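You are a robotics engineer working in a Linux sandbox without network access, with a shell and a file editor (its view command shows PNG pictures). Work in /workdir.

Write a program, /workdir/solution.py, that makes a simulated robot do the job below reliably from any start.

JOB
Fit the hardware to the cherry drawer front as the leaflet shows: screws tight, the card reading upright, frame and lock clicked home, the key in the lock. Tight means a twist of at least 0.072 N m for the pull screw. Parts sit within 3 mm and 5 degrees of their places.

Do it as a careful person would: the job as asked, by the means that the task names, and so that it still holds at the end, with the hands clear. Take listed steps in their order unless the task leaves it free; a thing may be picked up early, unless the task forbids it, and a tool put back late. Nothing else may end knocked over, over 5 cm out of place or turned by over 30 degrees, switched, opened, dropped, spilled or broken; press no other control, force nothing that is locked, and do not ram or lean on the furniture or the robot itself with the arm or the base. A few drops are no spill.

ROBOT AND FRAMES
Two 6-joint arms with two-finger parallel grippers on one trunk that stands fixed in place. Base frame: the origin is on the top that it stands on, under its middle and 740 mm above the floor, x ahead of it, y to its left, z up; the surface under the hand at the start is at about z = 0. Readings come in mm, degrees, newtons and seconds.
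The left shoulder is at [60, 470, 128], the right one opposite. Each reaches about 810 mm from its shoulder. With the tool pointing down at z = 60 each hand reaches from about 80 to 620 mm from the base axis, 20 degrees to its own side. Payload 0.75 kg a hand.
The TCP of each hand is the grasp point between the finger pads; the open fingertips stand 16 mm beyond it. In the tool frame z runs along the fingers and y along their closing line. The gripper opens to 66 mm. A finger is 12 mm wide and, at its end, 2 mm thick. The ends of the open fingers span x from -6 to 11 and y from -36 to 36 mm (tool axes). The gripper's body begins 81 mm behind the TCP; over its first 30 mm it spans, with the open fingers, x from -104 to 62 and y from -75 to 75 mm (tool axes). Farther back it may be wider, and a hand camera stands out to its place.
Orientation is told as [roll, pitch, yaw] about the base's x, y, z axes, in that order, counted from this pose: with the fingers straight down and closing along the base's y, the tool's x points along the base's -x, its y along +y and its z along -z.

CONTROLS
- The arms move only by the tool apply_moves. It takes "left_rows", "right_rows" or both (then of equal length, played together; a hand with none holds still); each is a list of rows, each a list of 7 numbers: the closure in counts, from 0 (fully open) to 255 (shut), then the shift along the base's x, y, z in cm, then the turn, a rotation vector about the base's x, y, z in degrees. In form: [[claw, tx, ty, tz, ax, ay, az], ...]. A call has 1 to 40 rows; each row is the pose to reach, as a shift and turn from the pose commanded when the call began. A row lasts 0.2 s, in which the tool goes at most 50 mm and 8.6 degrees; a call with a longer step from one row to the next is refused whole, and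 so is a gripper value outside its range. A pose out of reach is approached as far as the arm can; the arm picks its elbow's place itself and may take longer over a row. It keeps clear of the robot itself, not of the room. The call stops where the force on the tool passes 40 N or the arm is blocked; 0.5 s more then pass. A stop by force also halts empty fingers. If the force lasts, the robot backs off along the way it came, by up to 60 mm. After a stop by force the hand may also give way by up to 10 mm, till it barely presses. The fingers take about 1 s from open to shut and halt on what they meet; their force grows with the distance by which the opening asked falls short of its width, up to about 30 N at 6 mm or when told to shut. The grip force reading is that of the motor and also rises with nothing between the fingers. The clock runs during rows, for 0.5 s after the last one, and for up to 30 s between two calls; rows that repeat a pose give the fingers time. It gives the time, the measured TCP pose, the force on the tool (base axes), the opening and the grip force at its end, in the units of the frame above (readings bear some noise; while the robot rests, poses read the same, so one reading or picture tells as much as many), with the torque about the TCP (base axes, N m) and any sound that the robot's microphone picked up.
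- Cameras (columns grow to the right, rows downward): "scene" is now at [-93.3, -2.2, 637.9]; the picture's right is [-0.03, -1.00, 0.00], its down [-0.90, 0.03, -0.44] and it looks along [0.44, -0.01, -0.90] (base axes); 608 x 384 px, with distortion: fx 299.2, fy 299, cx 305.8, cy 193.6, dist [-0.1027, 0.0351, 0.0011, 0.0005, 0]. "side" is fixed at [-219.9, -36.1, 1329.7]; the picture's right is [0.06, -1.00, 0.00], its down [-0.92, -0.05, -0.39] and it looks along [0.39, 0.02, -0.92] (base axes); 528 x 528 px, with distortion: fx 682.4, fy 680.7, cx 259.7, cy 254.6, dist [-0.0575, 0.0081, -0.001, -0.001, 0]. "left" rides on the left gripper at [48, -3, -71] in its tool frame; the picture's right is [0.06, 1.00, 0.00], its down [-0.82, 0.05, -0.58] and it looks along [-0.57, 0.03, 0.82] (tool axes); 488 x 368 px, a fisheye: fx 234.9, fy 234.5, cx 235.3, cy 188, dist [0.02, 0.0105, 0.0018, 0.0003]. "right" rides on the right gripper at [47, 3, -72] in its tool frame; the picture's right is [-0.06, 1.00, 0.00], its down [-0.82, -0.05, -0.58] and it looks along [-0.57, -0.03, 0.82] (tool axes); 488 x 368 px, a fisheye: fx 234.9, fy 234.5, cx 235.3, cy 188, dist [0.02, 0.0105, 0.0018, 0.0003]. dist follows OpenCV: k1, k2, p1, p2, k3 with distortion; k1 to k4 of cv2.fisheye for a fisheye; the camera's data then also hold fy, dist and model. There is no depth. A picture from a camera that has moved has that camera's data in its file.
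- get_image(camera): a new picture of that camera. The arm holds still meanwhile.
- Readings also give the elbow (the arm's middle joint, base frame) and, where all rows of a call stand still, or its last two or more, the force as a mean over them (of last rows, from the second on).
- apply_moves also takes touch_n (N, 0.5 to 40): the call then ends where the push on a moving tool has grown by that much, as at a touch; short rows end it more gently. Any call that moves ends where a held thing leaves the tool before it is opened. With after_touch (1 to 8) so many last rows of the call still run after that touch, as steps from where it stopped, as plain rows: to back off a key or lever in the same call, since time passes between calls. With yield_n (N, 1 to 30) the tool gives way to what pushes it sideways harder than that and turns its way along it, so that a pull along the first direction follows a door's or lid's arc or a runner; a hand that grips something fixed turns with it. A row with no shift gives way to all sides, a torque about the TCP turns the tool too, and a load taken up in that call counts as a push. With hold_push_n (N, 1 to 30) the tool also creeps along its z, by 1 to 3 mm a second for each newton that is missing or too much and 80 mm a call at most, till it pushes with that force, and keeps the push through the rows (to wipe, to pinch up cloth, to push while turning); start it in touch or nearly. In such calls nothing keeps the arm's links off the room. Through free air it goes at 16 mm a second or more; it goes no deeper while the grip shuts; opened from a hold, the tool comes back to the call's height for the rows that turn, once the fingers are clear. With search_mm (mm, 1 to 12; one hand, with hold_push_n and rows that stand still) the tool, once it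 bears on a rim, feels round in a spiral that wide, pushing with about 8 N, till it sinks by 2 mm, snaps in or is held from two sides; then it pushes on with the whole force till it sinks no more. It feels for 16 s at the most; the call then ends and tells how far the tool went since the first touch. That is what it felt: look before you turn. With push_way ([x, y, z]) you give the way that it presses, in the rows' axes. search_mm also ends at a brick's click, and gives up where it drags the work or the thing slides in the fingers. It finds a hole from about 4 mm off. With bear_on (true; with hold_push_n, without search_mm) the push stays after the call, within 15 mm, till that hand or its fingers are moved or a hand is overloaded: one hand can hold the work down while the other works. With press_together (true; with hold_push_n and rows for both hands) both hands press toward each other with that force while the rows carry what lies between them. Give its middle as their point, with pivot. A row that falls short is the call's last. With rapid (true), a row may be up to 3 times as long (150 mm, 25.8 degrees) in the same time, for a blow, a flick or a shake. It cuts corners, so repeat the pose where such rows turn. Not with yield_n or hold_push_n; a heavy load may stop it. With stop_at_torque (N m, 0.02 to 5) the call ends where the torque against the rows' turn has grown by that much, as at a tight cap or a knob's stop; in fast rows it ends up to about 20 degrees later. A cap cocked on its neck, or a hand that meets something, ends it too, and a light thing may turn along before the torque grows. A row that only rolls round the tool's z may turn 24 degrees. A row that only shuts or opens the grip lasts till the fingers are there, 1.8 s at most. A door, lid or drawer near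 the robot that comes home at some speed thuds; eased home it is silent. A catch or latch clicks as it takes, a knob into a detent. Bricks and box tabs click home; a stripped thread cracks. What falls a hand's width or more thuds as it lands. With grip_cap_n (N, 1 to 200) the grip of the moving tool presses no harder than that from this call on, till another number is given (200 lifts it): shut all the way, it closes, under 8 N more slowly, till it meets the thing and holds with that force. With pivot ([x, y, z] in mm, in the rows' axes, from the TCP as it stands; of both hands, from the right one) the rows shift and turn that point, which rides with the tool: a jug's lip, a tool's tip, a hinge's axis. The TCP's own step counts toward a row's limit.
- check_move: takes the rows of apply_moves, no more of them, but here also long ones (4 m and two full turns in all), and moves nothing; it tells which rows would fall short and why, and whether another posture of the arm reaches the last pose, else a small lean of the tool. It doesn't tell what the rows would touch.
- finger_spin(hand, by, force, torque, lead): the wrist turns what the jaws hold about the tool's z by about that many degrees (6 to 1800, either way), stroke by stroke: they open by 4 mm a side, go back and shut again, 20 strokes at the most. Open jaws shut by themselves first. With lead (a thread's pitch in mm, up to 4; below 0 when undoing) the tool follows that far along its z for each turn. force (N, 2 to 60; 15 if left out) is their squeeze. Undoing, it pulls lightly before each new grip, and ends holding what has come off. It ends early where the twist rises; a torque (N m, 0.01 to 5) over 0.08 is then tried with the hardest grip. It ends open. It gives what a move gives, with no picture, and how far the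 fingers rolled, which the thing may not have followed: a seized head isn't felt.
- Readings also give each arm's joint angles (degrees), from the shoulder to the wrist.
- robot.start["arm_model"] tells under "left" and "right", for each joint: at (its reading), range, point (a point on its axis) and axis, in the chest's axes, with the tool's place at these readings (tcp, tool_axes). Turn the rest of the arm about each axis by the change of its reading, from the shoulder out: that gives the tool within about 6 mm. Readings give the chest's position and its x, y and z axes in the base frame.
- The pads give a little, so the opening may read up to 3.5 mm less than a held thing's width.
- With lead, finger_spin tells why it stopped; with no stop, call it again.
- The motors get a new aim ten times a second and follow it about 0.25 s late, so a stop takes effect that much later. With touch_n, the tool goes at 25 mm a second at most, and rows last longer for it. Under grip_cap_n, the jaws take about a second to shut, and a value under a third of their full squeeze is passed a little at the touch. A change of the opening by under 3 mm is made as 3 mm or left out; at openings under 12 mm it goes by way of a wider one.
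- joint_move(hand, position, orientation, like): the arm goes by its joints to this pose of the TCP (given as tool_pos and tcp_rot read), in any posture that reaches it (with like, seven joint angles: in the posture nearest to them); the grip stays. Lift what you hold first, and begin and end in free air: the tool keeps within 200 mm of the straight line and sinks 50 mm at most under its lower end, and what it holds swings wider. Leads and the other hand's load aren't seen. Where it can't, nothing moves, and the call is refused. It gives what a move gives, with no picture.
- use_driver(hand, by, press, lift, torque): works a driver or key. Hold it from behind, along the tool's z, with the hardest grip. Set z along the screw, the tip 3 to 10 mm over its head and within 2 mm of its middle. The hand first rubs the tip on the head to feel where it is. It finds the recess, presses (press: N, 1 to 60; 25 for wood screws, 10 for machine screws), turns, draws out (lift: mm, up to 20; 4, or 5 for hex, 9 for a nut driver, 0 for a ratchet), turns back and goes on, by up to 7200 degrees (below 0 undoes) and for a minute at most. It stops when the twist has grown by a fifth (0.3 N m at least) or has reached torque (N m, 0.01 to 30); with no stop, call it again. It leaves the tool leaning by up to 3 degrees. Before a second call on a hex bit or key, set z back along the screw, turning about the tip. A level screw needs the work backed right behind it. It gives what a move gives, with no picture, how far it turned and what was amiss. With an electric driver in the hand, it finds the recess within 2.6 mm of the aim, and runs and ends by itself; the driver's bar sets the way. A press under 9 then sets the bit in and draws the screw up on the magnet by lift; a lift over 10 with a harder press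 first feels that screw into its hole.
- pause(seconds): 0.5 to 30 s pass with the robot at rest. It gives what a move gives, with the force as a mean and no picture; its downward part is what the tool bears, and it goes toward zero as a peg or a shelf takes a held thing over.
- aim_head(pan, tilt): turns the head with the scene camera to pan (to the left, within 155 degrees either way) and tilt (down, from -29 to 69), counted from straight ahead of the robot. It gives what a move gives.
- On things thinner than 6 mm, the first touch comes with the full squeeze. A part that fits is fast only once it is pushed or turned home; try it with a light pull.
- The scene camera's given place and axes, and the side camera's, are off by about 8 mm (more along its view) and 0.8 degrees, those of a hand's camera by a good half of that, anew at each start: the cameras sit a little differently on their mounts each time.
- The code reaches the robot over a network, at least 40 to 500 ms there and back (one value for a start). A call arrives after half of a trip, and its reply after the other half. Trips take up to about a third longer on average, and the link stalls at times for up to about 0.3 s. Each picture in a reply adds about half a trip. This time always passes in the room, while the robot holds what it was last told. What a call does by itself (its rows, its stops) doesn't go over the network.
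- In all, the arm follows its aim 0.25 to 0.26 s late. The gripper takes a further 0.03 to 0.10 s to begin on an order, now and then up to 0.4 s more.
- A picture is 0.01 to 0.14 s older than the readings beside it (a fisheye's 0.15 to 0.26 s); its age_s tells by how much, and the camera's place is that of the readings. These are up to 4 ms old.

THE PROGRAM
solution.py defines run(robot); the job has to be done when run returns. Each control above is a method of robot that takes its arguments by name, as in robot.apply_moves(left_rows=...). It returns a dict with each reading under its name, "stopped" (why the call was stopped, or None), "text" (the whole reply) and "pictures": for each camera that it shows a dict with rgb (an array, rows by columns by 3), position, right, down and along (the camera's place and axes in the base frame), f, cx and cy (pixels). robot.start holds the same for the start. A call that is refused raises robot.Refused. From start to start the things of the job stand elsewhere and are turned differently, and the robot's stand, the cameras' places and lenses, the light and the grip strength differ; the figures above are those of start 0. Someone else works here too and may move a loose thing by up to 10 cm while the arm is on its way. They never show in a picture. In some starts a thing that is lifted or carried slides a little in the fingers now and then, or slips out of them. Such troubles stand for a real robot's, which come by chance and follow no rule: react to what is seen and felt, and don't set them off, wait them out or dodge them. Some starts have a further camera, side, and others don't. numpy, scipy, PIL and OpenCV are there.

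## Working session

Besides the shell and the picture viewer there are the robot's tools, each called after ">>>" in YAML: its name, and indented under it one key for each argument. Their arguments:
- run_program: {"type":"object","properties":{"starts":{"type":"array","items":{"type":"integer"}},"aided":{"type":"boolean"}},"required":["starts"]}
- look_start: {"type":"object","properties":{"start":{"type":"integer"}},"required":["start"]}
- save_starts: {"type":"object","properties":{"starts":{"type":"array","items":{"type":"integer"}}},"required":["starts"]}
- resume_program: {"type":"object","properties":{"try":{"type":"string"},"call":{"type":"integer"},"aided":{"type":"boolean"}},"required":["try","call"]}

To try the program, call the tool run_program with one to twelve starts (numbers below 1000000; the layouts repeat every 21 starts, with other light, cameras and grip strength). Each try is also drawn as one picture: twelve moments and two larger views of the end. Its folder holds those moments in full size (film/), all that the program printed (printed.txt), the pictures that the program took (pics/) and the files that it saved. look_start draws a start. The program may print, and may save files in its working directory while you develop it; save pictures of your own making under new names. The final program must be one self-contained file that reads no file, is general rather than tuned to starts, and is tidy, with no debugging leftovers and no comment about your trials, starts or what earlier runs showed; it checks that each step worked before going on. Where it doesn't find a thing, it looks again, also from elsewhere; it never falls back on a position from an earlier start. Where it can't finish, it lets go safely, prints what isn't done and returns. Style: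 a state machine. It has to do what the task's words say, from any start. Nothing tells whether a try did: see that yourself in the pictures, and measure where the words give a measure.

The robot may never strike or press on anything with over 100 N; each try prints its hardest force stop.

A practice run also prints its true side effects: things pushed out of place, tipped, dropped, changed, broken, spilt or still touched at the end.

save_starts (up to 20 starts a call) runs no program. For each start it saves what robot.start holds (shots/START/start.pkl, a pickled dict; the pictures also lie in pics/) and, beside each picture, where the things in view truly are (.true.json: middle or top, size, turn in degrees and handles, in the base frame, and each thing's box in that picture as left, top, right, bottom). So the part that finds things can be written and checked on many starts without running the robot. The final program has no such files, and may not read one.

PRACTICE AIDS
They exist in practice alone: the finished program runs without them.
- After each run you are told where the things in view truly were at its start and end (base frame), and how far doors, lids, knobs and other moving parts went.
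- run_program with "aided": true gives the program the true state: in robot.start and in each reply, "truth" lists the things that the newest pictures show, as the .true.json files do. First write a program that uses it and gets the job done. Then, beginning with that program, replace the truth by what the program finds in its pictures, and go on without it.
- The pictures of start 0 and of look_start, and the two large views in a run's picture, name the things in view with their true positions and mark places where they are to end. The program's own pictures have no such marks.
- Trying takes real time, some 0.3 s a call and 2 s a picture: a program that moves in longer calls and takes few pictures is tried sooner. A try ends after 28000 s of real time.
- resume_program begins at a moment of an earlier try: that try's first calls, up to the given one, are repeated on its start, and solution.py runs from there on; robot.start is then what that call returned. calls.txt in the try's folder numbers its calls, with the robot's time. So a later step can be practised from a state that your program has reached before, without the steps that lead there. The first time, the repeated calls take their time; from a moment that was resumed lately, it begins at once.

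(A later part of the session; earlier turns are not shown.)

```bash
cd /workdir && cat src/70_job.py
```

```text
# ---------------------------------------------------------------- the job

ROUGH = (20, 20, 12, 3, 3, 4)       # how far off a thing's pose may be at a hand's first look
NEAR = (4, 4, 3, .6, .6, 1)         # and after the hand has come closer
LEVEL = (20, 20, 4, .2, .2, 4)      # and where too little of it shows to tell its tilt
FINGERTIPS = box((-4.8, 4.8), (0,), (TIP,))
LEANS = sorted(box(spaced(4, 2), spaced(4, 2), (0,)), key=norm)     # how a camera may be tilted from its readings
CARRY = 66                          # things are carried with their lowest point this high
TUCKS = 8                           # tries to tuck a flat part in before it is taken up again
PATIENCE = 7                        # troubles that are put up with in one step


class Missing(Trouble):
    """A thing is not where it was last seen."""

    def __init__(self, name):
        super().__init__(f'the {name} is not where it was')
        self.name = name


class Job:
    """The state machine. Each state is a method that returns the name of the next one."""

    def __init__(self, robot):
        self.robot = robot
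        self.left, self.right = Arm(robot, 'left'), Arm(robot, 'right')
        self.done = []          # steps of the leaflet that are done
        self.name = None        # the present step
        self.grasped = None     # pose of the held thing in tool axes as the fingers closed
        self.held = None        # and at the newest look; None for an empty hand
        self.loose = None       # pose of the present part if it is neither on its stand nor in the hand
        self.touches = 0        # how often it has been tucked in or pressed since it was last held
        self.troubles = []      # those of the present step, each with the state that it came up in
        self.slack = [SCREW_X, -SCREW_X]        # where screws stand that are not tight yet
        self.docked = None      # pose of the screwdriver in its stand

    @property
    def part(self):
        return PARTS[self.name]

    @property
    def arm(self):
        """The arm on the side where the present part is kept."""
        return self.left if self.name in PARTS and self.part.stand == 'board' else self.right

    @property
    def places(self):
        return self.arm.places

    @property
    def screw(self):
        return self.slack[-1]

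    # ---- getting about

    def clearance(self, T):
        """The gap between the working hand at T and the two screwdrivers in their stand."""
        local = apply(inv(T) @ self.right.places['driver'], UPRIGHTS[:, :3])
        return min((norm(local - np.clip(local, *corners), axis=1) - UPRIGHTS[:, 3]).min()
                   for corners in hand_boxes(max(66 - CLAW_STEP * self.arm.claw, self.arm.width)))

    def travel(self, arm, goal):
        """Take a hand to a pose, by a detour if the straight way leads near the screwdrivers."""
        start = arm.T
        need = min(25, self.clearance(start), self.clearance(goal)) - 2

        def cost(stops):
            poses = [T for A, B in zip([start] + stops, stops) for T in arm.stretch(A, B, 60)]
            return (sum(norm(B[:3, 3] - A[:3, 3]) for A, B in zip([start] + stops, stops))
                    + 100 * max(need - min(map(self.clearance, poses)), 0)
                    + 20 * max(max(max(10 - arm.spare(T), 150 - arm.reach(T), 0) for T in poses[:-1]), 0))

        routes = [[goal]]
        if cost([goal]) > norm(goal[:3, 3] - start[:3, 3]) + 1:
            for x, y, z in box(spaced(140, 70), spaced(140, 70), (0,)).tolist() + [(0, 0, 170)]:
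                routes += [[shift(x, y, z) @ start, goal], [shift(x, y, z) @ goal, goal]]
        arm.go(*min(routes, key=cost), step=45)

    def park(self, *arms):
        """Raise these hands and swing them aside, out of the head camera's view."""
        for arm in arms:
            side = np.sign(arm.shoulder[1])
            home = hand_down(240, 470 * side, 285, 0)
            if norm(arm.T[:3, 3] - home[:3, 3]) > 30:
                up = shift(y=80 * (arm is self.left and self.name == 'tightening'), z=max(110 - arm.T[2, 3], 0)) @ arm.T
                y = max(up[1, 3], 280) if arm is self.left else min(up[1, 3], -130)
                arm.go(up, hand_down(min(up[0, 3], 250), y, 270, heading(arm.T)), home, step=48)

    # ---- looking

    def survey(self, *names):
        """Find these things with the head camera."""
        self.park(self.right, self.left)
        missing = list(names)
        for pan, tilt in ((0, 60), (-25, 55), (25, 55)):
            self.robot.aim_head(pan=pan, tilt=tilt)
            view = View(self.robot.get_image(camera='scene')['pictures']['scene'])
            maps = colour_maps(view, mat_tint(view))
            for name in list(missing):
                if name in self.places:
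                    yaws = heading(self.places[name]) + spaced(60, 5)
                else:
                    yaws = spaced(85, 5) - 45 if name == 'front' else spaced(180, 5)
                T, _ = spot(view, maps, LOOKS[name], yaws=yaws)
                x, y = T[:2, 3]
                T, score = spot(view, maps, LOOKS[name], (x - 220, x + 220, y - 220, y + 220), 2.5,
                                heading(T) + spaced(4, 1))
                if score > .4:
                    self.left.places[name] = self.right.places[name] = T
                    missing.remove(name)
            if not missing:
                return
        raise Trouble('could not find: ' + ', '.join(missing))

    def locate(self, arm, name, model, wide=False, view=None, spread=None):
        """Measure a thing's pose with a hand's camera, starting from where it was last seen."""
        view, last, fits = view or arm.look(), arm.places[name], []
        if wide:
            view.T = arm.tilt(arm.leans.get(name, arm.lean) @ arm.lean.T) @ view.T
        else:
            starts = last, search([(view, model[::2])], last, spaced(9, 1.5), spaced(9, 1.5), blur=2)
            T, match = best(fit([(view, model)], T, spread or NEAR) for T in starts)
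            fits.append((T, match + .08 * (match > .55)))
        for lean in LEANS[:1] if spread is LEVEL else LEANS:
            if fits and max(match for _, match in fits) > .74:
                break
            T = turned(rotation(lean), view.T[:3, 3]) @ last
            T = search([(view, model[::2])], T, spaced(45, 3), spaced(45, 3), yaws=spaced(12, 2))
            fits.append(fit([(view, model)], T, spread or ROUGH, (10, 7, 5, 3, 2, 1.5)))
        T, match = best(fits)
        if match < .55:
            raise Missing(name)
        fix = arm.level(T)
        view.T, arm.places[name], arm.leans[name] = fix @ view.T, fix @ T, arm.lean
        note('lean', rotvec(arm.lean))
        return arm.places[name]

    def target(self):
        """Where the present part belongs, in the base frame."""
        return self.places['front'] @ self.part.home

    def offset(self, T):
        """The shift and turn of the present part, standing at T, from its place."""
        off = inv(self.target()) @ T
        return np.r_[off[:3, 3], rotvec(off[:3, :3])]

    def near(self):
        """Whether the loose part lies about at its place."""
        off = self.offset(self.loose)
        return norm(off[:3]) < 12 and abs(off[5]) < max(self.part.turn, 12)

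    def snapped(self):
        """Whether the present part has been heard to click home."""
        return self.name in SNAP_SPAN and 'snap' in self.arm.sounds

    def gripping(self):
        """Whether the fingers stand as wide as the thing that they should hold."""
        return -3.6 < self.arm.width - (self.part.width if self.name in PARTS else DRIVER_WIDTH) < 2

    def feel(self):
        """Measure how the part sits in the hand, where it may have slid down. Returns the picture, with it left out."""
        arm, part, view = self.arm, self.part, self.arm.look()
        if not self.gripping():
            raise Trouble(f'the {self.name} has slipped out of the fingers')
        # Close over the keyhole, the key's blade cannot be told from it.
        if self.name != 'key' or norm(self.offset(arm.T @ self.held)[:3]) > part.entry + 12:
            last = arm.T @ self.grasped @ shift(z=(inv(self.grasped) @ self.held)[2, 3])
            spread, pads = (.4, 1.5, 3, *part.swivel), apply(inv(self.grasped), (0, 0, TIP - 5))
            fits = [fit([(view, part.shank)], last @ shift(z=z), spread, pivot=pads) for z in (0, -4, -8)]
            T, match = max(fits, key=lambda found: found[1] - .015 * norm(found[0][:3, 3] - last[:3, 3]))
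            if match > .5:
                self.held = inv(arm.T) @ T
            note('held', (inv(self.grasped) @ self.held)[:3, 3], rotvec((inv(self.grasped) @ self.held)[:3, :3]), match)
        view.hide(arm.T @ self.held, part.body, 2)
        arm.point = apply(self.held, (0, 0, part.body[:, 2].min()))
        return view

    def sight(self, wide=False):
        """Look at the held part and the front. Returns the part's shift and turn from its place."""
        view = self.feel()
        self.locate(self.arm, 'front', front_edges(self.done), wide, view)
        if self.part.hole is not None:
            T, match = fit([(view, self.part.hole)], self.target(), (.6, .6, .01, .01, .01, .01), (3, 2, 1.5))
            self.places['front'] = T @ inv(self.part.home)
        note('   off', self.offset(self.arm.T @ self.held))
        return self.offset(self.arm.T @ self.held)

    def look_past(self, view):
        """Measure the front's pose round the part that lies on it."""
        clear = view.hidden.copy()
        for T in (self.target(), self.loose):
            view.hide(T, self.part.body, 6)
        self.locate(self.arm, 'front', front_edges(self.done), view=view)
        view.hidden = clear

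    def inspect(self):
        """Look at the part where it lies on the front. Returns its shift and turn from its place."""
        part, view = self.part, self.arm.look()
        self.look_past(view)
        last = self.target() @ planar(*self.offset(self.loose)[[0, 1, 5]] * (1, 1, part.turn < 90))
        starts = self.target(), self.loose, search([(view, part.edges)], last, spaced(8, 1), spaced(8, 1), blur=1.5)
        spread = (2, 2, .4 if self.name == 'ring' else 2, .4, .4, 2)
        T, match = best(fit([(view, part.edges)], T, spread) for T in starts)
        note('   lies', self.offset(T), match)
        if match < .45:
            raise Trouble(f'the {self.name} is not at its place')
        self.loose = T
        return self.offset(T)

    def feel_driver(self):
        """Measure how the screwdriver sits in the hand. Returns the picture, with it left out."""
        arm, view = self.right, self.right.picture()
        if not self.gripping():
            raise Trouble('the screwdriver has slipped out of the fingers')
        pairs, pads = [(view, DRIVER_FACE)], apply(inv(self.held), (0, 0, 0))
        T = search(pairs, arm.T @ self.held, spaced(5, 1), spaced(5, 1), blur=2)
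        T, _ = fit(pairs, T, (2, 2, .3, 1, 1, 2), (8, 5, 3, 2, 1.5), pads)
        pairs.append((view, DRIVER_CROSS))
        starts = T, search(pairs, T, spaced(1, .5), spaced(1, .5), spaced(9, .5) - 5, blur=2)
        T, match = best(fit(pairs, T, (2, 2, 2, 1, 1, 2), pivot=pads) for T in starts)
        if match < .55:
            raise Trouble('the right camera does not show the screwdriver clearly')
        self.held = inv(arm.T) @ T
        arm.point = self.held[:3, 3]
        note('driver', arm.point, match)
        for body in DRIVER_BODIES:
            view.hide(T, body, 1)
        return arm.look(view)

    def watch(self, azimuth=None):
        """A picture of the bit from between the left fingers, with its pose counted from the front."""
        arm = self.left
        if azimuth is not None:
            goal = arm.places['front'] @ planar(self.screw, PULL_ROW, azimuth - 90) @ grasp(-87, 46, 0, 28)
            arm.go(*([shift(y=70, z=70) @ goal, goal] if norm(arm.miss(goal)) > 250 else [goal]))
        view = arm.look()
        front = self.locate(arm, 'front', front_edges(self.done), azimuth is not None, view)
        view.T = inv(front) @ view.T
        return view

    def gauge(self, *views):
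        """Find the bit in such pictures, and from that where the front lies for the right arm.
        Two pictures settle it; a single one only trims it. Returns the bit's tip in the front's frame."""
        driver = self.right.T @ self.held
        T = inv(self.places['front']) @ driver
        toward = [(inv(T) @ view.T)[:2, 3] for view in views]
        pairs = [(view, moved(planar(0, 0, math.degrees(math.atan2(-y, -x))), DRIVER_BIT))
                 for view, (x, y) in zip(views, toward)]
        if len(views) > 1:
            T = search(pairs, T, spaced(8, 1), spaced(8, 1), spaced(8, 2), blur=1.2)
        T, match = fit(pairs, T, (3, 3, 3, 1.5, 1.5, .01) if len(views) > 1 else (.3, .3, .3, .3, .3, .01), (3, 2, 1.5))
        if match < .5:
            raise Trouble('the left camera does not show the bit')
        self.places['front'] = self.right.level(driver @ inv(T)) @ driver @ inv(T)
        note('bit', T[:3, 3], np.degrees(T[:2, 2]))
        return T[:3, 3]

    # ---- states

    def prepare(self):
        for arm in (self.right, self.left):
            arm.bend()
            self.park(arm)
            arm.calibrate()
        return 'turn_front'

    def turn_front(self):
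        """Swing the front round on the mat till both arms reach the places that they serve."""
        self.left.places, self.right.places = {}, {}
        self.survey(*LOOKS)
        surveyed, fronts = dict(self.places), {}
        for arm, yaw in ((self.left, 0), (self.right, 180)):
            x, y = PUSH_POINTS[arm.side]
            arm.claw = 0
            arm.go(hand_down(240, np.sign(y) * 230, 240, yaw),
                   arm.vantage(apply(surveyed['front'], (x * .8, y * .3, TOP)), yaw, 140), step=48)
            fronts[arm] = self.locate(arm, 'front', front_edges(), wide=True)
            arm.claw = 255
            beside = hand_down(*apply(fronts[arm], (x, y + np.sign(y) * 16, 7 + TIP)), yaw)
            arm.go(shift(z=45) @ beside)
            arm.settle(shift(z=45) @ beside, 2, 2)
            arm.go(beside, step=20)
        middle = np.mean([T[:3, 3] for T in fronts.values()], 0)
        correction = shift(*(middle - surveyed['front'][:3, 3])[:2])
        surveyed = {name: correction @ T for name, T in surveyed.items()}
        states = plan_turn(surveyed, self.left, self.right)
        aims = {}
        for arm, front in fronts.items():
            x, y = PUSH_POINTS[arm.side]
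            path = [hand_down(*p + (front[:3, 3] - middle)[:2], arm.T[2, 3], heading(arm.T))
                    for p in on_front(states, (x, y - np.sign(y) * 4))]
            aims[arm] = arm.aims([blend(A, B, f) for A, B in zip([arm.T] + path, path) for f in (.5, 1)])
        if play(aims):
            raise Trouble('the front did not slide')
        for arm in fronts:
            arm.places = dict(surveyed, front=planar(*states[-1]))
< truncated lines 299-416 >
...block, arm.T @ inv(low) @ block))
            if came[1] > max(stayed[1] + .15, .8):
                arm.go(low, step=10)
                self.held = None
                raise Trouble(f'the {self.name} is jammed in its block')
        arm.go(shift(z=CARRY - apply(arm.T, arm.point)[2]) @ arm.T)
        self.feel()
        return 'carry'

    def over_home(self, height):
        """The hand's pose that has the held part this high over its place."""
        return self.target() @ shift(z=height) @ inv(self.held)

    def carry(self):
        self.travel(self.arm, self.over_home(CARRY - TOP + self.part.entry))
        self.sight(wide=True)
        self.arm.go(self.over_home(self.part.entry + 17), step=25)
        self.sight()
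        return 'lay' if self.part.flat else 'insert'

    def align(self, height, within=.3):
        """Bring the held part this high over its place, looking after every correction."""
        arm = self.arm
        for _ in range(8):
            arm.settle(self.over_home(height), .8 * within, .8, 3, lean=2)
            off = self.sight()
            tip = (inv(self.target()) @ arm.T @ [*arm.point, 1])[:2]
            if abs(off[5]) > self.part.turn or norm(off[3:5]) > 1.5:
                arm.go(self.over_home(height + 4), step=12)
                self.sight()
            elif abs(tip).max() < within and abs(off[2] - height) < 1.2:
                return

    def lowest(self):
        """How high the part is over its place when the fingertips come down to the rim of its opening."""
        tips = apply(inv(self.held), FINGERTIPS)
        return self.part.body[:, 2].min() + self.part.entry - tips[:, 2].min()

    def lay(self):
        """Hold a flat part over its recess, with the fingertips just clear of the rim."""
        self.align(max(self.part.entry, self.lowest()) + 1)
        return 'let_go'

    def lower(self, height):
        """Lower the held part from this height over its place till it is in or sticks. Returns its new height."""
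        last, floor = np.inf, max(self.lowest() + .5, -1)
        while floor + 1.7 < height < last - 1:
            self.arm.nudge(self.arm.miss(self.over_home(max(height - 4.5, floor))))
            last, height = height, self.sight()[2]
        return height

    def insert(self):
        """Feed a part into its hole, as far as it goes freely."""
        arm, part = self.arm, self.part
        for _ in range(5):
            self.align(part.entry + 2)
            height = self.lower(part.entry + 2)
            for turn in (2.5, -2.5):
                # The lock's flats can catch on the hole under the ring.
                if self.name == 'lock' and height > part.entry / 2:
                    arm.go(self.target() @ planar(0, 0, turn, height - 1.5) @ inv(self.held))
                    height = self.lower(self.sight()[2])
            if height < part.entry / 2:
                return 'let_go'
            if self.name != 'lock':
                # It stands on the rim, which tells how far it is from the camera.
                ray = part.shank[:, :3].mean(0) - apply(inv(self.held), arm.eye[:3, 3])
                self.grasped = self.held = self.held @ shift(*ray * np.clip(part.entry - height, -3, 3) / ray[2])
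            arm.nudge((0, 0, 15 if self.name == 'key' else 5 + 4 * (self.name == 'lock')))
            self.sight()
        raise Trouble(f'the {self.name} does not go into its hole')

    def let_go(self):
        arm = self.arm
        arm.grip(self.part.width + 8, grip_cap_n=200)
        self.loose, self.held, arm.point = arm.T @ self.held, None, np.zeros(3)
        arm.nudge((0, 0, 10))
        arm.go(shift(z=20) @ arm.T)
        return 'check'

    def overhang(self):
        """Where the flat part stands out most beyond its place: how far, the point of its edge, and the way out."""
        off, half = self.offset(self.loose), self.part.body[:, :2].max(0)
        yaw = off[5] * (self.part.turn < 90)
        corners = apply(planar(*off[:2], yaw), box(*np.outer(half, (-1, 1)), (0,)))[:, :2]
        corner, axis = np.unravel_index((abs(corners) - half).argmax(), corners.shape)
        signs, way = np.sign(corners[corner]), np.eye(2)[axis]
        edge = apply(planar(*off[:2], yaw), (*signs * half * np.maximum(way, min(abs(yaw) / 3, .7)), 0))[:2]
        return abs(corners[corner, axis]) - half[axis], edge, way * signs

    def check(self):
        """See how the part lies, and have it tucked in, pressed or taken up again if need be."""
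        if self.snapped():
            return 'move_on'
        part, off = self.part, self.inspect()
        if part.flat and self.touches < TUCKS:
            limit = .3 if self.touches < 2 and part.entry > 1 else 1
            if self.overhang()[0] > limit or self.name == 'card' and off[2] > 1:
                return 'tuck'
        if norm(off[:2]) > part.slack or off[2] > part.slack + 2 or abs(off[5]) > 3 * part.turn:
            raise Trouble(f'the {self.name} lies beside its place')
        return 'press' if self.name in SNAP_SPAN and (off[2] > .9 or not self.touches) else 'move_on'

    def move_on(self):
        self.done.append(self.name)
        self.arm.rise(CARRY + TIP - self.arm.T[2, 3])
        return 'choose'

    def tuck(self):
        """Skim the shut fingertips over the rim where the flat part overhangs it most, so that it drops in."""
        arm, (_, edge, way) = self.arm, self.overhang()
        start = edge + way * (7.8, 5)
        stroke = 3 + edge @ way - self.part.body[:, :2].max(0) @ abs(way) + min(self.part.entry, 1)
        yaw = 180 * round(heading(inv(self.target()) @ arm.T) / 180)

        def tips(height):
            return self.target() @ shift(*start) @ grasp(0, self.part.entry + height, yaw)

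        arm.claw, arm.point = 255, np.array([0, 0, TIP])
        arm.go(tips(22), tips(10), step=20)
        self.look_past(arm.look())
        arm.settle(tips(3), .6)
        arm.settle(tips(.7), .8, .4, 4)
        note('tuck', way, (inv(self.target()) @ arm.T @ [*arm.point, 1])[:3])
        arm.nudge(-self.target()[:3, :2] @ way * stroke)
        note('tuck', stroke, (inv(self.target()) @ arm.T @ [*arm.point, 1])[:3])
        self.touches += 1
        arm.nudge((0, 0, 6))
        return 'stand_off'

    def stand_off(self):
        """Go back to where the part shows clear between the open fingers."""
        self.arm.aim_claw(self.part.width + 8)
        self.arm.go(self.target() @ shift(z=32) @ inv(self.grasped), step=20)
        return 'check'

    def press(self):
        """Press the part down with the fingertips till it snaps home."""
        arm, top = self.arm, self.part.body[:, 2].max()
        arm.aim_claw(SNAP_SPAN[self.name])
        arm.point = np.array([0, 0, TIP])
        arm.go(self.target() @ grasp(0, top + self.offset(self.loose)[2] + 10))
        top += self.inspect()[2]
        arm.settle(self.target() @ grasp(0, top + 2), .4)
        self.touches += 1
        for force in (1, 6, 11, 16):
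            arm.push(arm.miss(self.target() @ grasp(0, top - 2)), force)
            if self.snapped():
                break
        arm.push((0, 0, 3), 0)
        arm.go(shift(z=30) @ arm.T)
        if not self.snapped():
            raise Trouble(f'the {self.name} was not heard to snap home')
        return 'move_on'

    def fetch_driver(self):
        """Take the electric screwdriver from behind and draw it out of its stand."""
        arm, stand, cap = self.right, self.places['driver'], moved(DRIVER_REST, DRIVER_CAP)
        arm.claw, arm.point = 0, np.zeros(3)
        self.park(arm)
        arm.go(arm.vantage(apply(stand, (10, 0, 226)), heading(stand) + 90, 65), step=48)
        view = arm.look()
        stand = self.locate(arm, 'driver', STANDS['driver'], True, view, (20, 20, 12, 1, 1, 4))
        x, y = (inv(stand) @ search([(view, cap)], stand, spaced(24, 1), spaced(24, 1), blur=1.2))[:2, 3]
        self.places['driver'] = stand @ turned(rotation(np.degrees((-y, x, 0)) / 156), (0, 0, 70))
        model = np.vstack([STANDS['driver'], cap])
        T = self.locate(arm, 'driver', model, view=view, spread=ROUGH) @ DRIVER_REST
        for height in (85, 40):
            arm.settle(shift(z=height) @ T @ DRIVER_GRASP, 1.5, 2)
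            view = arm.look()
            T = self.locate(arm, 'driver', model, view=view) @ DRIVER_REST
            T = search([(view, DRIVER_CAP)], T, spaced(4, 1), spaced(4, 1), yaws=spaced(14, 2), blur=1.5)
            T, match = fit([(view, DRIVER_CAP)], T, (3, 3, 1, .1, .1, 2))
            if match < .6:
                raise Trouble('the screwdriver is not in its stand')
        arm.settle(T @ DRIVER_GRASP, 1, 2)
        arm.grip(0, grip_cap_n=200)
        if not self.gripping():
            raise Trouble('the fingers missed the screwdriver')
        self.held, self.docked, arm.load = inv(arm.T) @ T, DRIVER_REST, DRIVER_WEIGHT
        stand = self.locate(arm, 'driver', STANDS['driver'], view=self.feel_driver(), spread=LEVEL)
        self.docked = inv(stand) @ arm.T @ self.held
        note('docked', self.docked[:3, 3], np.degrees(self.docked[:2, 2]))
        arm.go(shift(z=84) @ arm.T, step=20)
        return 'aim_bit'

    def bit_at(self, height):
        """The right hand's pose that has the bit's tip over the next screw, this high above the table."""
        return self.places['front'] @ shift(self.screw, PULL_ROW, height) @ inv(self.held)

    def aim_bit(self):
        """Bring the bit just over the screw's head, watched by the left hand's camera."""
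        arm = self.right
        self.left.claw, self.left.point = 0, np.zeros(3)
        arm.go(self.bit_at(82), step=18)
        self.locate(arm, 'front', front_edges(self.done), True, self.feel_driver())
        arm.go(self.bit_at(50), step=20)
        self.feel_driver()
        self.gauge(self.watch(28), self.watch(-28))
        arm.go(self.bit_at(42), step=12)
        for _ in range(5):
            arm.settle(self.bit_at(SEATED + 5.5), .3, 1, 4, lean=3)
            if norm(self.gauge(self.watch())[:2] - (self.screw, PULL_ROW)) < .55:
                break
        return 'drive'

    def drive(self):
        """Press the bit into the screw; the driver runs by itself till its clutch clicks."""
        arm, seat = self.right, self.bit_at(SEATED)
        arm.sounds = ''
        for above in (1.5, -1):
            arm.nudge(arm.miss(shift(z=above) @ seat))
        sunk = []
        while 'click' not in arm.sounds and (len(sunk) < 3 or sunk[-3] + .4 < sunk[-1] < 9):
            arm.push((*arm.miss(seat)[:2], -1.5), 5)
            sunk.append(arm.miss(seat)[2])
        height = self.gauge(self.watch())[2]
        note('sunk', np.array(sunk), arm.sounds)
        arm.push((0, 0, 2), 0)
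        arm.nudge((0, 0, 10))
        arm.go(self.bit_at(76), step=15)
        if 'click' not in arm.sounds or abs(height - DRIVEN) > 2.5:
            raise Trouble('the screw did not run in')
        self.slack.pop()
        return 'aim_bit' if self.slack else 'return_driver'

    def return_driver(self):
        """Put the screwdriver back into its stand."""
        arm = self.right

        def docked(height):
            return self.places['driver'] @ shift(z=height) @ self.docked @ inv(self.held)

        self.park(self.left)
        self.feel_driver()
        arm.go(shift(z=15) @ arm.T, docked(92))
        self.locate(arm, 'driver', STANDS['driver'], True, self.feel_driver(), LEVEL)
        for height in (76, 70, 55):
            arm.settle(docked(height), .8, 1.5, 4, lean=1.5)
            self.locate(arm, 'driver', STANDS['driver'], view=self.feel_driver(), spread=LEVEL)
            note('dock', arm.miss(docked(height)))
        arm.go(docked(2), step=15)
        arm.settle(docked(0), 1.5, 1, 2, lean=3)
        note('dock', arm.miss(docked(0)))
        arm.grip(66)
        self.held, arm.load, arm.point = None, 0, np.zeros(3)
        arm.go(shift(z=110) @ arm.T, step=25)
        self.done.append(self.name)
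        return 'choose'

    def withdraw(self):
        """Lift the working hand clear. If it has lost what it held, note where, and open it."""
        arm, before = self.arm, self.arm.T
        if self.held is None:
            arm.grip(min(arm.width + 10, 66), grip_cap_n=200)
        top = 256 if self.held is not None else 274
        arm.rise(top - arm.T[2, 3] if self.name == 'tightening' else min(30, 130 - arm.T[2, 3]))
        if self.held is not None and not self.gripping():
            self.loose, self.held, arm.load = before @ self.held, None, 0
            arm.grip(66, grip_cap_n=200)

    def recover(self):
        """After a trouble: get clear, then take the step up again from a fresh look."""
        state, trouble = self.troubles[-1]
        if len(self.troubles) > PATIENCE:
            return 'give_up'
        if self.name is None:
            for arm in (self.left, self.right):
                arm.rise(120 - arm.T[2, 3])
            return 'prepare' if state == 'prepare' else 'turn_front'
        if self.snapped() and self.name not in self.done:
            return 'move_on' if self.held is None else 'let_go'
        self.withdraw()
        if isinstance(trouble, Missing) and (trouble.name != 'driver' or self.held is None):
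            self.survey(trouble.name)
        if self.name in self.done:
            return 'choose'
        if self.name == 'tightening':
            self.park(self.left)
            if self.held is None:
                return 'fetch_driver' if self.slack else 'choose'
            return 'aim_bit' if self.slack else 'return_driver'
        if self.held is not None:
            return 'carry'
        if self.loose is None:
            return 'take'
        return 'stand_off' if self.near() and state not in ('check', 'take') else 'seek'

    def give_up(self):
        """Put down what the hand holds."""
        arm = self.arm
        if self.held is not None and self.name == 'tightening':
            self.withdraw()
            self.return_driver()
        elif self.held is not None:
            low = shift(z=-apply(arm.T, arm.point)[2]) @ arm.T
            play({arm: arm.aims(arm.stretch(arm.T, low, 10))}, touch_n=15)
            self.held = None
        self.withdraw()
        return 'finish'

    def finish(self):
        """Take the hands away."""
        self.park(self.right, self.left)
        return 'end'

    def run(self, state='prepare'):
        while state != 'end':
            try:
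                state = self.step(state)
            except (Trouble, self.robot.Refused) as trouble:
                print(f'Trouble in {state}: {trouble}')
                self.troubles.append((state, trouble))
                state = {'give_up': 'finish', 'finish': 'end'}.get(state, 'recover')
        left = [name for name in STEPS if name not in self.done]
        print('Not done: ' + ', '.join(left) if left else 'All the hardware is fitted.')

    def step(self, state):
        return getattr(self, state)()


def run(robot):
    Job(robot).run()
```

```bash
cd /workdir && sed -n 296,420p src/70_job.py
```

```text
            raise Trouble('the front did not slide')
        for arm in fronts:
            arm.places = dict(surveyed, front=planar(*states[-1]))
        backs = {arm: 12 * np.sign(PUSH_POINTS[arm.side][1]) * self.places['front'][:3, 1] for arm in fronts}
        play({arm: arm.aims([shift(*back[:2], z) @ arm.T for z in (0, 5, 20, 45, 70, 85)]) for arm, back in backs.items()})
        self.park(self.right)
        return 'choose'

    def choose(self):
        """Go on with the leaflet's next step."""
        self.loose, self.troubles = None, []
        for self.name in STEPS:
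            if self.name not in self.done:
                other = self.right if self.arm is self.left else self.left
                if abs(other.T[1, 3]) < 300:
                    self.park(other)
                return 'take' if self.name in PARTS else 'fetch_driver'
        return 'finish'

    def pick_grasp(self, T):
        """The best of the part's grasps, if it stands at T, for the screwdrivers and the arm's joints."""
        arm, part = self.arm, self.part
        spins = range(0, 360, part.period if self.loose is not None or part.stand == 'screws' else 360)
        choices = [(planar(0, 0, spin), G, cost) for G, cost in part.grasps for spin in spins]

        def cost(choice):
            H = T @ choice[0] @ choice[1]
            gap = min(self.clearance(H), self.clearance(shift(z=50) @ H))
            body = norm(apply(H, (0, 0, -80))[:2] - arm.shoulder)
            return (choice[2] + 3 * max(18 - gap, 0) - .05 * min(gap, 60) + max(abs(arm.spin(H)) - 130, 0)
                    + abs(arm.spin(H)) / 100 + 3 * max(185 - body, 0))

        ranked = [(spin, G) for spin, G, _ in sorted(choices, key=cost)
                  if self.loose is None or self.clearance(T @ spin @ G) > 0]
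        if not ranked:
            raise Trouble(f'the {self.name} lies too close to the screwdrivers')
        inward = arm.shoulder - T[:2, 3]
        spin, G = next(((spin, G) for spin, G in ranked[:10]
                        if norm(inward) > 230 or arm.reaches(shift(*5 * inward / norm(inward)) @ T @ spin @ G)), ranked[0])
        note('grasp gap', self.clearance(T @ spin @ G), 'spin', arm.spin(T @ spin @ G), G[:3, 3], rotvec(G[:3, :3] @ DOWN))
        return spin, G

    def find_part(self, spin, wide=False):
        """The part's pose, from a look at its stand or at where it has come to lie."""
        arm, part, view = self.arm, self.part, self.arm.look()
        pairs = [(view, moved(spin, part.edges))]
        if self.loose is None:
            T = self.locate(arm, part.stand, stand_edges(part.stand, self.done), wide, view) @ part.rest
            return T if self.name == 'key' else fit(pairs, T, (2, 2, .2, .1, .1, 1))[0]
        span = spaced(24, 2) if wide else spaced(8, 1)
        starts = self.loose, search(pairs, self.loose, span, span, yaws=spaced(6, 3), blur=1.5)
        T, match = best(fit(pairs, T, part.lying) for T in starts)
        if match < .55:
            raise Trouble(f'the {self.name} is not where it lay')
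        self.loose = T
        return T

    def seek(self):
        """Look round the place where the part was lost."""
        arm, part, lost = self.arm, self.part, self.loose
        arm.claw = 0
        for x, y, turn in ((0, 0, 45), (0, 0, 180), (110, 0, 180), (-110, 0, 180), (0, 110, 180), (0, -110, 180)):
            middle = planar(*lost[:2, 3] + (x, y), heading(lost), -part.body[:, 2].min())
            spots = [arm.vantage((*middle[:2, 3], 0), heading(arm.T) + yaw, height)
                     for height in (130, 190, 260) for yaw in (0, 90, -90, 180)]
            self.travel(arm, min(spots, key=lambda T: max(15 - self.clearance(T), abs(arm.spin(T)) - 140, 0)))
            view = arm.look()
            for name in set(self.done) & set(PARTS):
                view.hide(self.places['front'] @ PARTS[name].home, PARTS[name].body)
            T, match = hunt(view, part.edges, middle, spaced(min(turn, part.period / 2), 5),
                            spaced(16 * part.long, 16), part.lying)
            note('hunt', T[:3, 3], heading(T), np.degrees(T[:2, 2]), match)
            if match > .6:
                self.loose = T
                return 'stand_off' if part.flat and self.touches < TUCKS and self.near() else 'take'
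        raise Trouble(f'the {self.name} is nowhere to be seen')

    def take(self):
        """Pick the part up."""
        arm, part, G = self.arm, self.part, None
        arm.point, arm.sounds = np.zeros(3), ''
        arm.aim_claw(part.width + (18 if self.loose is None else 10))
        T = self.places[part.stand] @ part.rest if self.loose is None else self.loose
        for _ in range(2):
            last, (spin, G) = G, self.pick_grasp(T)
            if G is not last:
                self.travel(arm, shift(z=80) @ T @ spin @ G)
                T, turn = self.find_part(spin, wide=True), spin
        if self.loose is not None:
            # The open fingertips go no deeper than to touch what it lies on.
            tips = apply(G, FINGERTIPS)[:, 2].min()
            G = shift(z=max((-.7 if part.flat else .2) + 7 * abs((T @ turn)[2, 1]) - tips, 0)) @ G
        for height in (40, 14):
            arm.go(T @ turn @ shift(z=height) @ G, step=25)
            T = self.find_part(turn)
        arm.settle(T @ turn @ shift(z=4) @ G, 1, 1.5)
        within = .5 if part.width < 10 else .8
        for _ in range(3):
            arm.settle(T @ turn @ G, within, .5, 7)
            T = self.find_part(turn)
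            note('grasp', (inv(T @ turn @ G) @ arm.T)[:3, 3])
            if abs((inv(T @ turn @ G) @ arm.T)[1, 3]) < 1.5 * within:
                break
        self.grasped = inv(arm.T) @ T @ turn
        self.grasped[1, 3] -= apply(self.grasped, G[:3, 3])[1]
        arm.grip(0, grip_cap_n=CARD_GRIP if self.name == 'card' else 200)
        note('width', arm.width)
        if not self.gripping():
            raise Trouble(f'the fingers missed the {self.name}')
        self.held, self.touches = self.grasped, 0
        return 'lift'

    def lift(self):
        """Draw the part off its stand. A screw that jams in its light block is set down again."""
        arm, low = self.arm, self.arm.T
        for rise in (6, 12):
            arm.nudge((0, 0, rise))
        view = self.feel()
        if self.part.stand == 'screws' and self.loose is None:
            block = self.places['screws']
            stayed, came = (fit([(view, STANDS['screws'])], T, NEAR) for T in (block, arm.T @ inv(low) @ block))
            if came[1] > max(stayed[1] + .15, .8):
                arm.go(low, step=10)
                self.held = None
                raise Trouble(f'the {self.name} is jammed in its block')
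```

```bash
cd /workdir && cat src/25_edges.py
```

```text
# An edge model is a table of points on outlines that run anticlockwise as seen from above:
# point (3), tangent (3), the side from which the edge is clean (INSIDE: the camera stands over its
# inner side), and the channels' weights for inside less outside (4, all 0 for any step).
ANY, DARK, BRIGHT = (0, 0, 0, 0), (-.33, -.33, -.33, 0), (.33, .33, .33, 0)
BRASS, NOT_BRASS, STEEL, BLUE = (0, 0, 0, 1), (0, 0, 0, -1), (-.5, 0, .5, 0), (0, 0, 1, 0)
WARM, RED, PALE = (.5, 0, -.5, 0), (.5, -.5, -.3, 0), (-.2, .5, .5, 0)
BOTH, INSIDE, OUTSIDE = 0, 1, -1


def edges(points, tangents, colour, side):
    return np.c_[points, tangents, np.tile([side, *colour], (len(points), 1))]


def line(a, b, count, colour, side=BOTH):
    a, b = np.array(a, float), np.array(b, float)
    f = (np.arange(count)[:, None] + .5) / count
    return edges(a + (b - a) * (.03 + .94 * f), np.tile((b - a) / norm(b - a), (count, 1)), colour, side)


def rectangle(x, y, z, w, h, counts, colour, side=BOTH):
    corners = [(x + a * w / 2, y + b * h / 2, z) for a, b in ((-1, -1), (1, -1), (1, 1), (-1, 1))]
    return np.vstack([line(corners[i], corners[(i + 1) % 4], counts[i % 2], colour, side) for i in range(4)])


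def circle(x, y, z, r, count, colour, side=BOTH, span=(0, 360)):
    a = np.radians(span[0] + (span[1] - span[0]) * (np.arange(count) + .5) / count)
    return edges(np.c_[x + r * np.cos(a), y + r * np.sin(a), np.full(count, z)],
                 np.c_[-np.sin(a), np.cos(a), np.zeros(count)], colour, side)


def moved(T, model):
    return np.c_[apply(T, model[:, :3]), model[:, 3:6] @ T[:3, :3].T, model[:, 6:]]


def box(xs, ys, zs):
    return np.array([(x, y, z) for x in xs for y in ys for z in zs], float)


def project(view, T, model):
    """The part of a model that is clean from this view, its pixels and their outward normals."""
    toward = (inv(T) @ view.T)[:2, 3] - model[:, :2]
    inward = toward[:, 1] * model[:, 3] - toward[:, 0] * model[:, 4]
    model = model[inward * model[:, 6] >= 0]
    uv = view.pixels(T, model[:, :3])
    along = view.pixels(T, model[:, :3] + .1 * model[:, 3:6]) - uv
    along /= norm(along, axis=1)[:, None] + 1e-9
    return model, uv, np.c_[-along[:, 1], along[:, 0]]


def contrast(steps, model):
    """Strength of colour steps (..., point, 4) as each point's weights count it.
    Yellowness would draw an edge toward its darker side, so it only tells which steps count."""
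    weights, yellow = model[:, 7:10], model[:, 10]
    plain = np.where(weights.any(1), (steps[..., :3] * weights).sum(-1), norm(steps[..., :3], axis=-1) / 1.7)
    return plain * np.where(yellow, np.clip(steps[..., 3] * yellow / 4, 0, 1), 1)


def find_edges(view, T, model, reach):
    """Look across each model edge for the picture's edge: points, pixels found, normals, found or not."""
    model, uv, normals = project(view, T, model)
    seen = view.sees(uv)
    model, uv, normals = model[seen], uv[seen], normals[seen]
    if not len(model):
        return model[:, :3], uv, normals, np.zeros(0, bool)
    offsets = np.arange(-reach - 1.5, reach + 1.51, .5)
    across = uv + normals * offsets[:, None, None]
    profile = sum(view.sample(across + k * normals[:, ::-1] * (1, -1)) for k in (-1, 0, 1)) / 3
    strength = contrast(profile[:-2] - profile[2:], model)
    middle = strength[1:-1]
    peaks = np.where((middle >= strength[:-2]) & (middle > strength[2:]), middle, 0)
    peaks = peaks * np.exp(-.5 * (offsets[2:-2, None] / reach) ** 2)
    i, k = peaks.argmax(0), np.arange(len(model))
    a, b, c = strength[i, k], strength[i + 1, k], strength[i + 2, k]
    found = uv + normals * (offsets[i + 2] + .25 * (a - c) / np.minimum(a - 2 * b + c, -1e-6))[:, None]
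    return model[:, :3], found, normals, (peaks.max(0) > 4) & view.sees(found)


def fit(pairs, T, spread, reaches=(5, 3, 2, 1.5), pivot=(0, 0, 0)):
    """Fit the pose T to (view, model) pairs; spread is how far it may be off in x, y, z and in their turns about
    a pivot. Returns the pose and the share of the model's visible points that lie on the picture's edges."""
    x, prior = np.zeros(6), np.diag(1 / np.square(np.array(spread, float)))

    def posed(x):
        return T @ shift(*x[:3]) @ turned(rotation(x[3:]), pivot)

    for reach in reaches:
        found = [(view, *find_edges(view, posed(x), model, reach)) for view, model in pairs]
        good = np.concatenate([f[4] for f in found])
        if good.sum() < 6:
            return T, 0.

        def misses(x):
            return np.concatenate([((v.pixels(posed(x), P) - uv) * n).sum(1) for v, P, uv, n, _ in found])[good]

        for _ in range(4):
            miss = misses(x)
            J = np.stack([(misses(x + step) - miss) / .02 for step in np.eye(6) * .02], 1)
            weights = 1 / (1 + (miss / max(reach / 4, .4)) ** 2) / max(reach / 3, .6) ** 2
            x = x - np.linalg.solve(J.T * weights @ J + prior, J.T * weights @ miss + prior @ x)
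    return posed(x), float((abs(misses(x)) < .9).sum() / len(good))


def best(fits):
    """The one of these (pose, match) pairs that matches best."""
    return max(fits, key=lambda found: found[1])


def spaced(limit, step):
    count = int(round(limit / step))
    return np.arange(-count, count + 1) * float(step)


def search(pairs, T, xs, ys, zs=(0,), yaws=(0,), blur=2.5):
    """Try all these shifts and turns of T, and return the one whose edges match best."""
    shifts, found = box(xs, ys, zs), []
    smooth = [cv2.GaussianBlur(view.image, (0, 0), blur) for view, _ in pairs]
    for yaw in yaws:
        start, score = T @ planar(0, 0, yaw), 0
        for (view, model), image in zip(pairs, smooth):
            model, _, normals = project(view, start, model)
            uv = view.pixels(start, model[:, :3] + shifts[:, None])
            inner, outer = (view.sample(uv + s * blur * normals, image, cv2.INTER_LINEAR) for s in (-1, 1))
            score = score + (np.tanh(contrast(inner - outer, model) / 25) * view.sees(uv)).sum(1)
        found.append((start @ shift(*shifts[score.argmax()]), score.max()))
    return best(found)[0]


def hunt(view, model, T, yaws, rolls, spread):
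    """Look for a part that lies within 10 cm of T, on the mat or on something, level or tilted.
    Returns its pose and the share of its edges that were found."""
    fits = []
    for offset in box(spaced(66, 66), spaced(66, 66), (0, 8, 17)):
        start = search([(view, model[::2])], shift(*offset) @ T, spaced(33, 3), spaced(33, 3), yaws=yaws, blur=2)
        for roll in rolls:
            found, match = fit([(view, model)], start @ pose(rotation((roll, 0, 0))), spread, (7, 5, 3, 2, 1.5))
            fits.append((found, match * view.sees(project(view, found, model)[1]).mean()))
    T, match = best(fits)
    for _ in range(4):
        T, _ = fit([(view, model)], T, spread)
    return T, match
```

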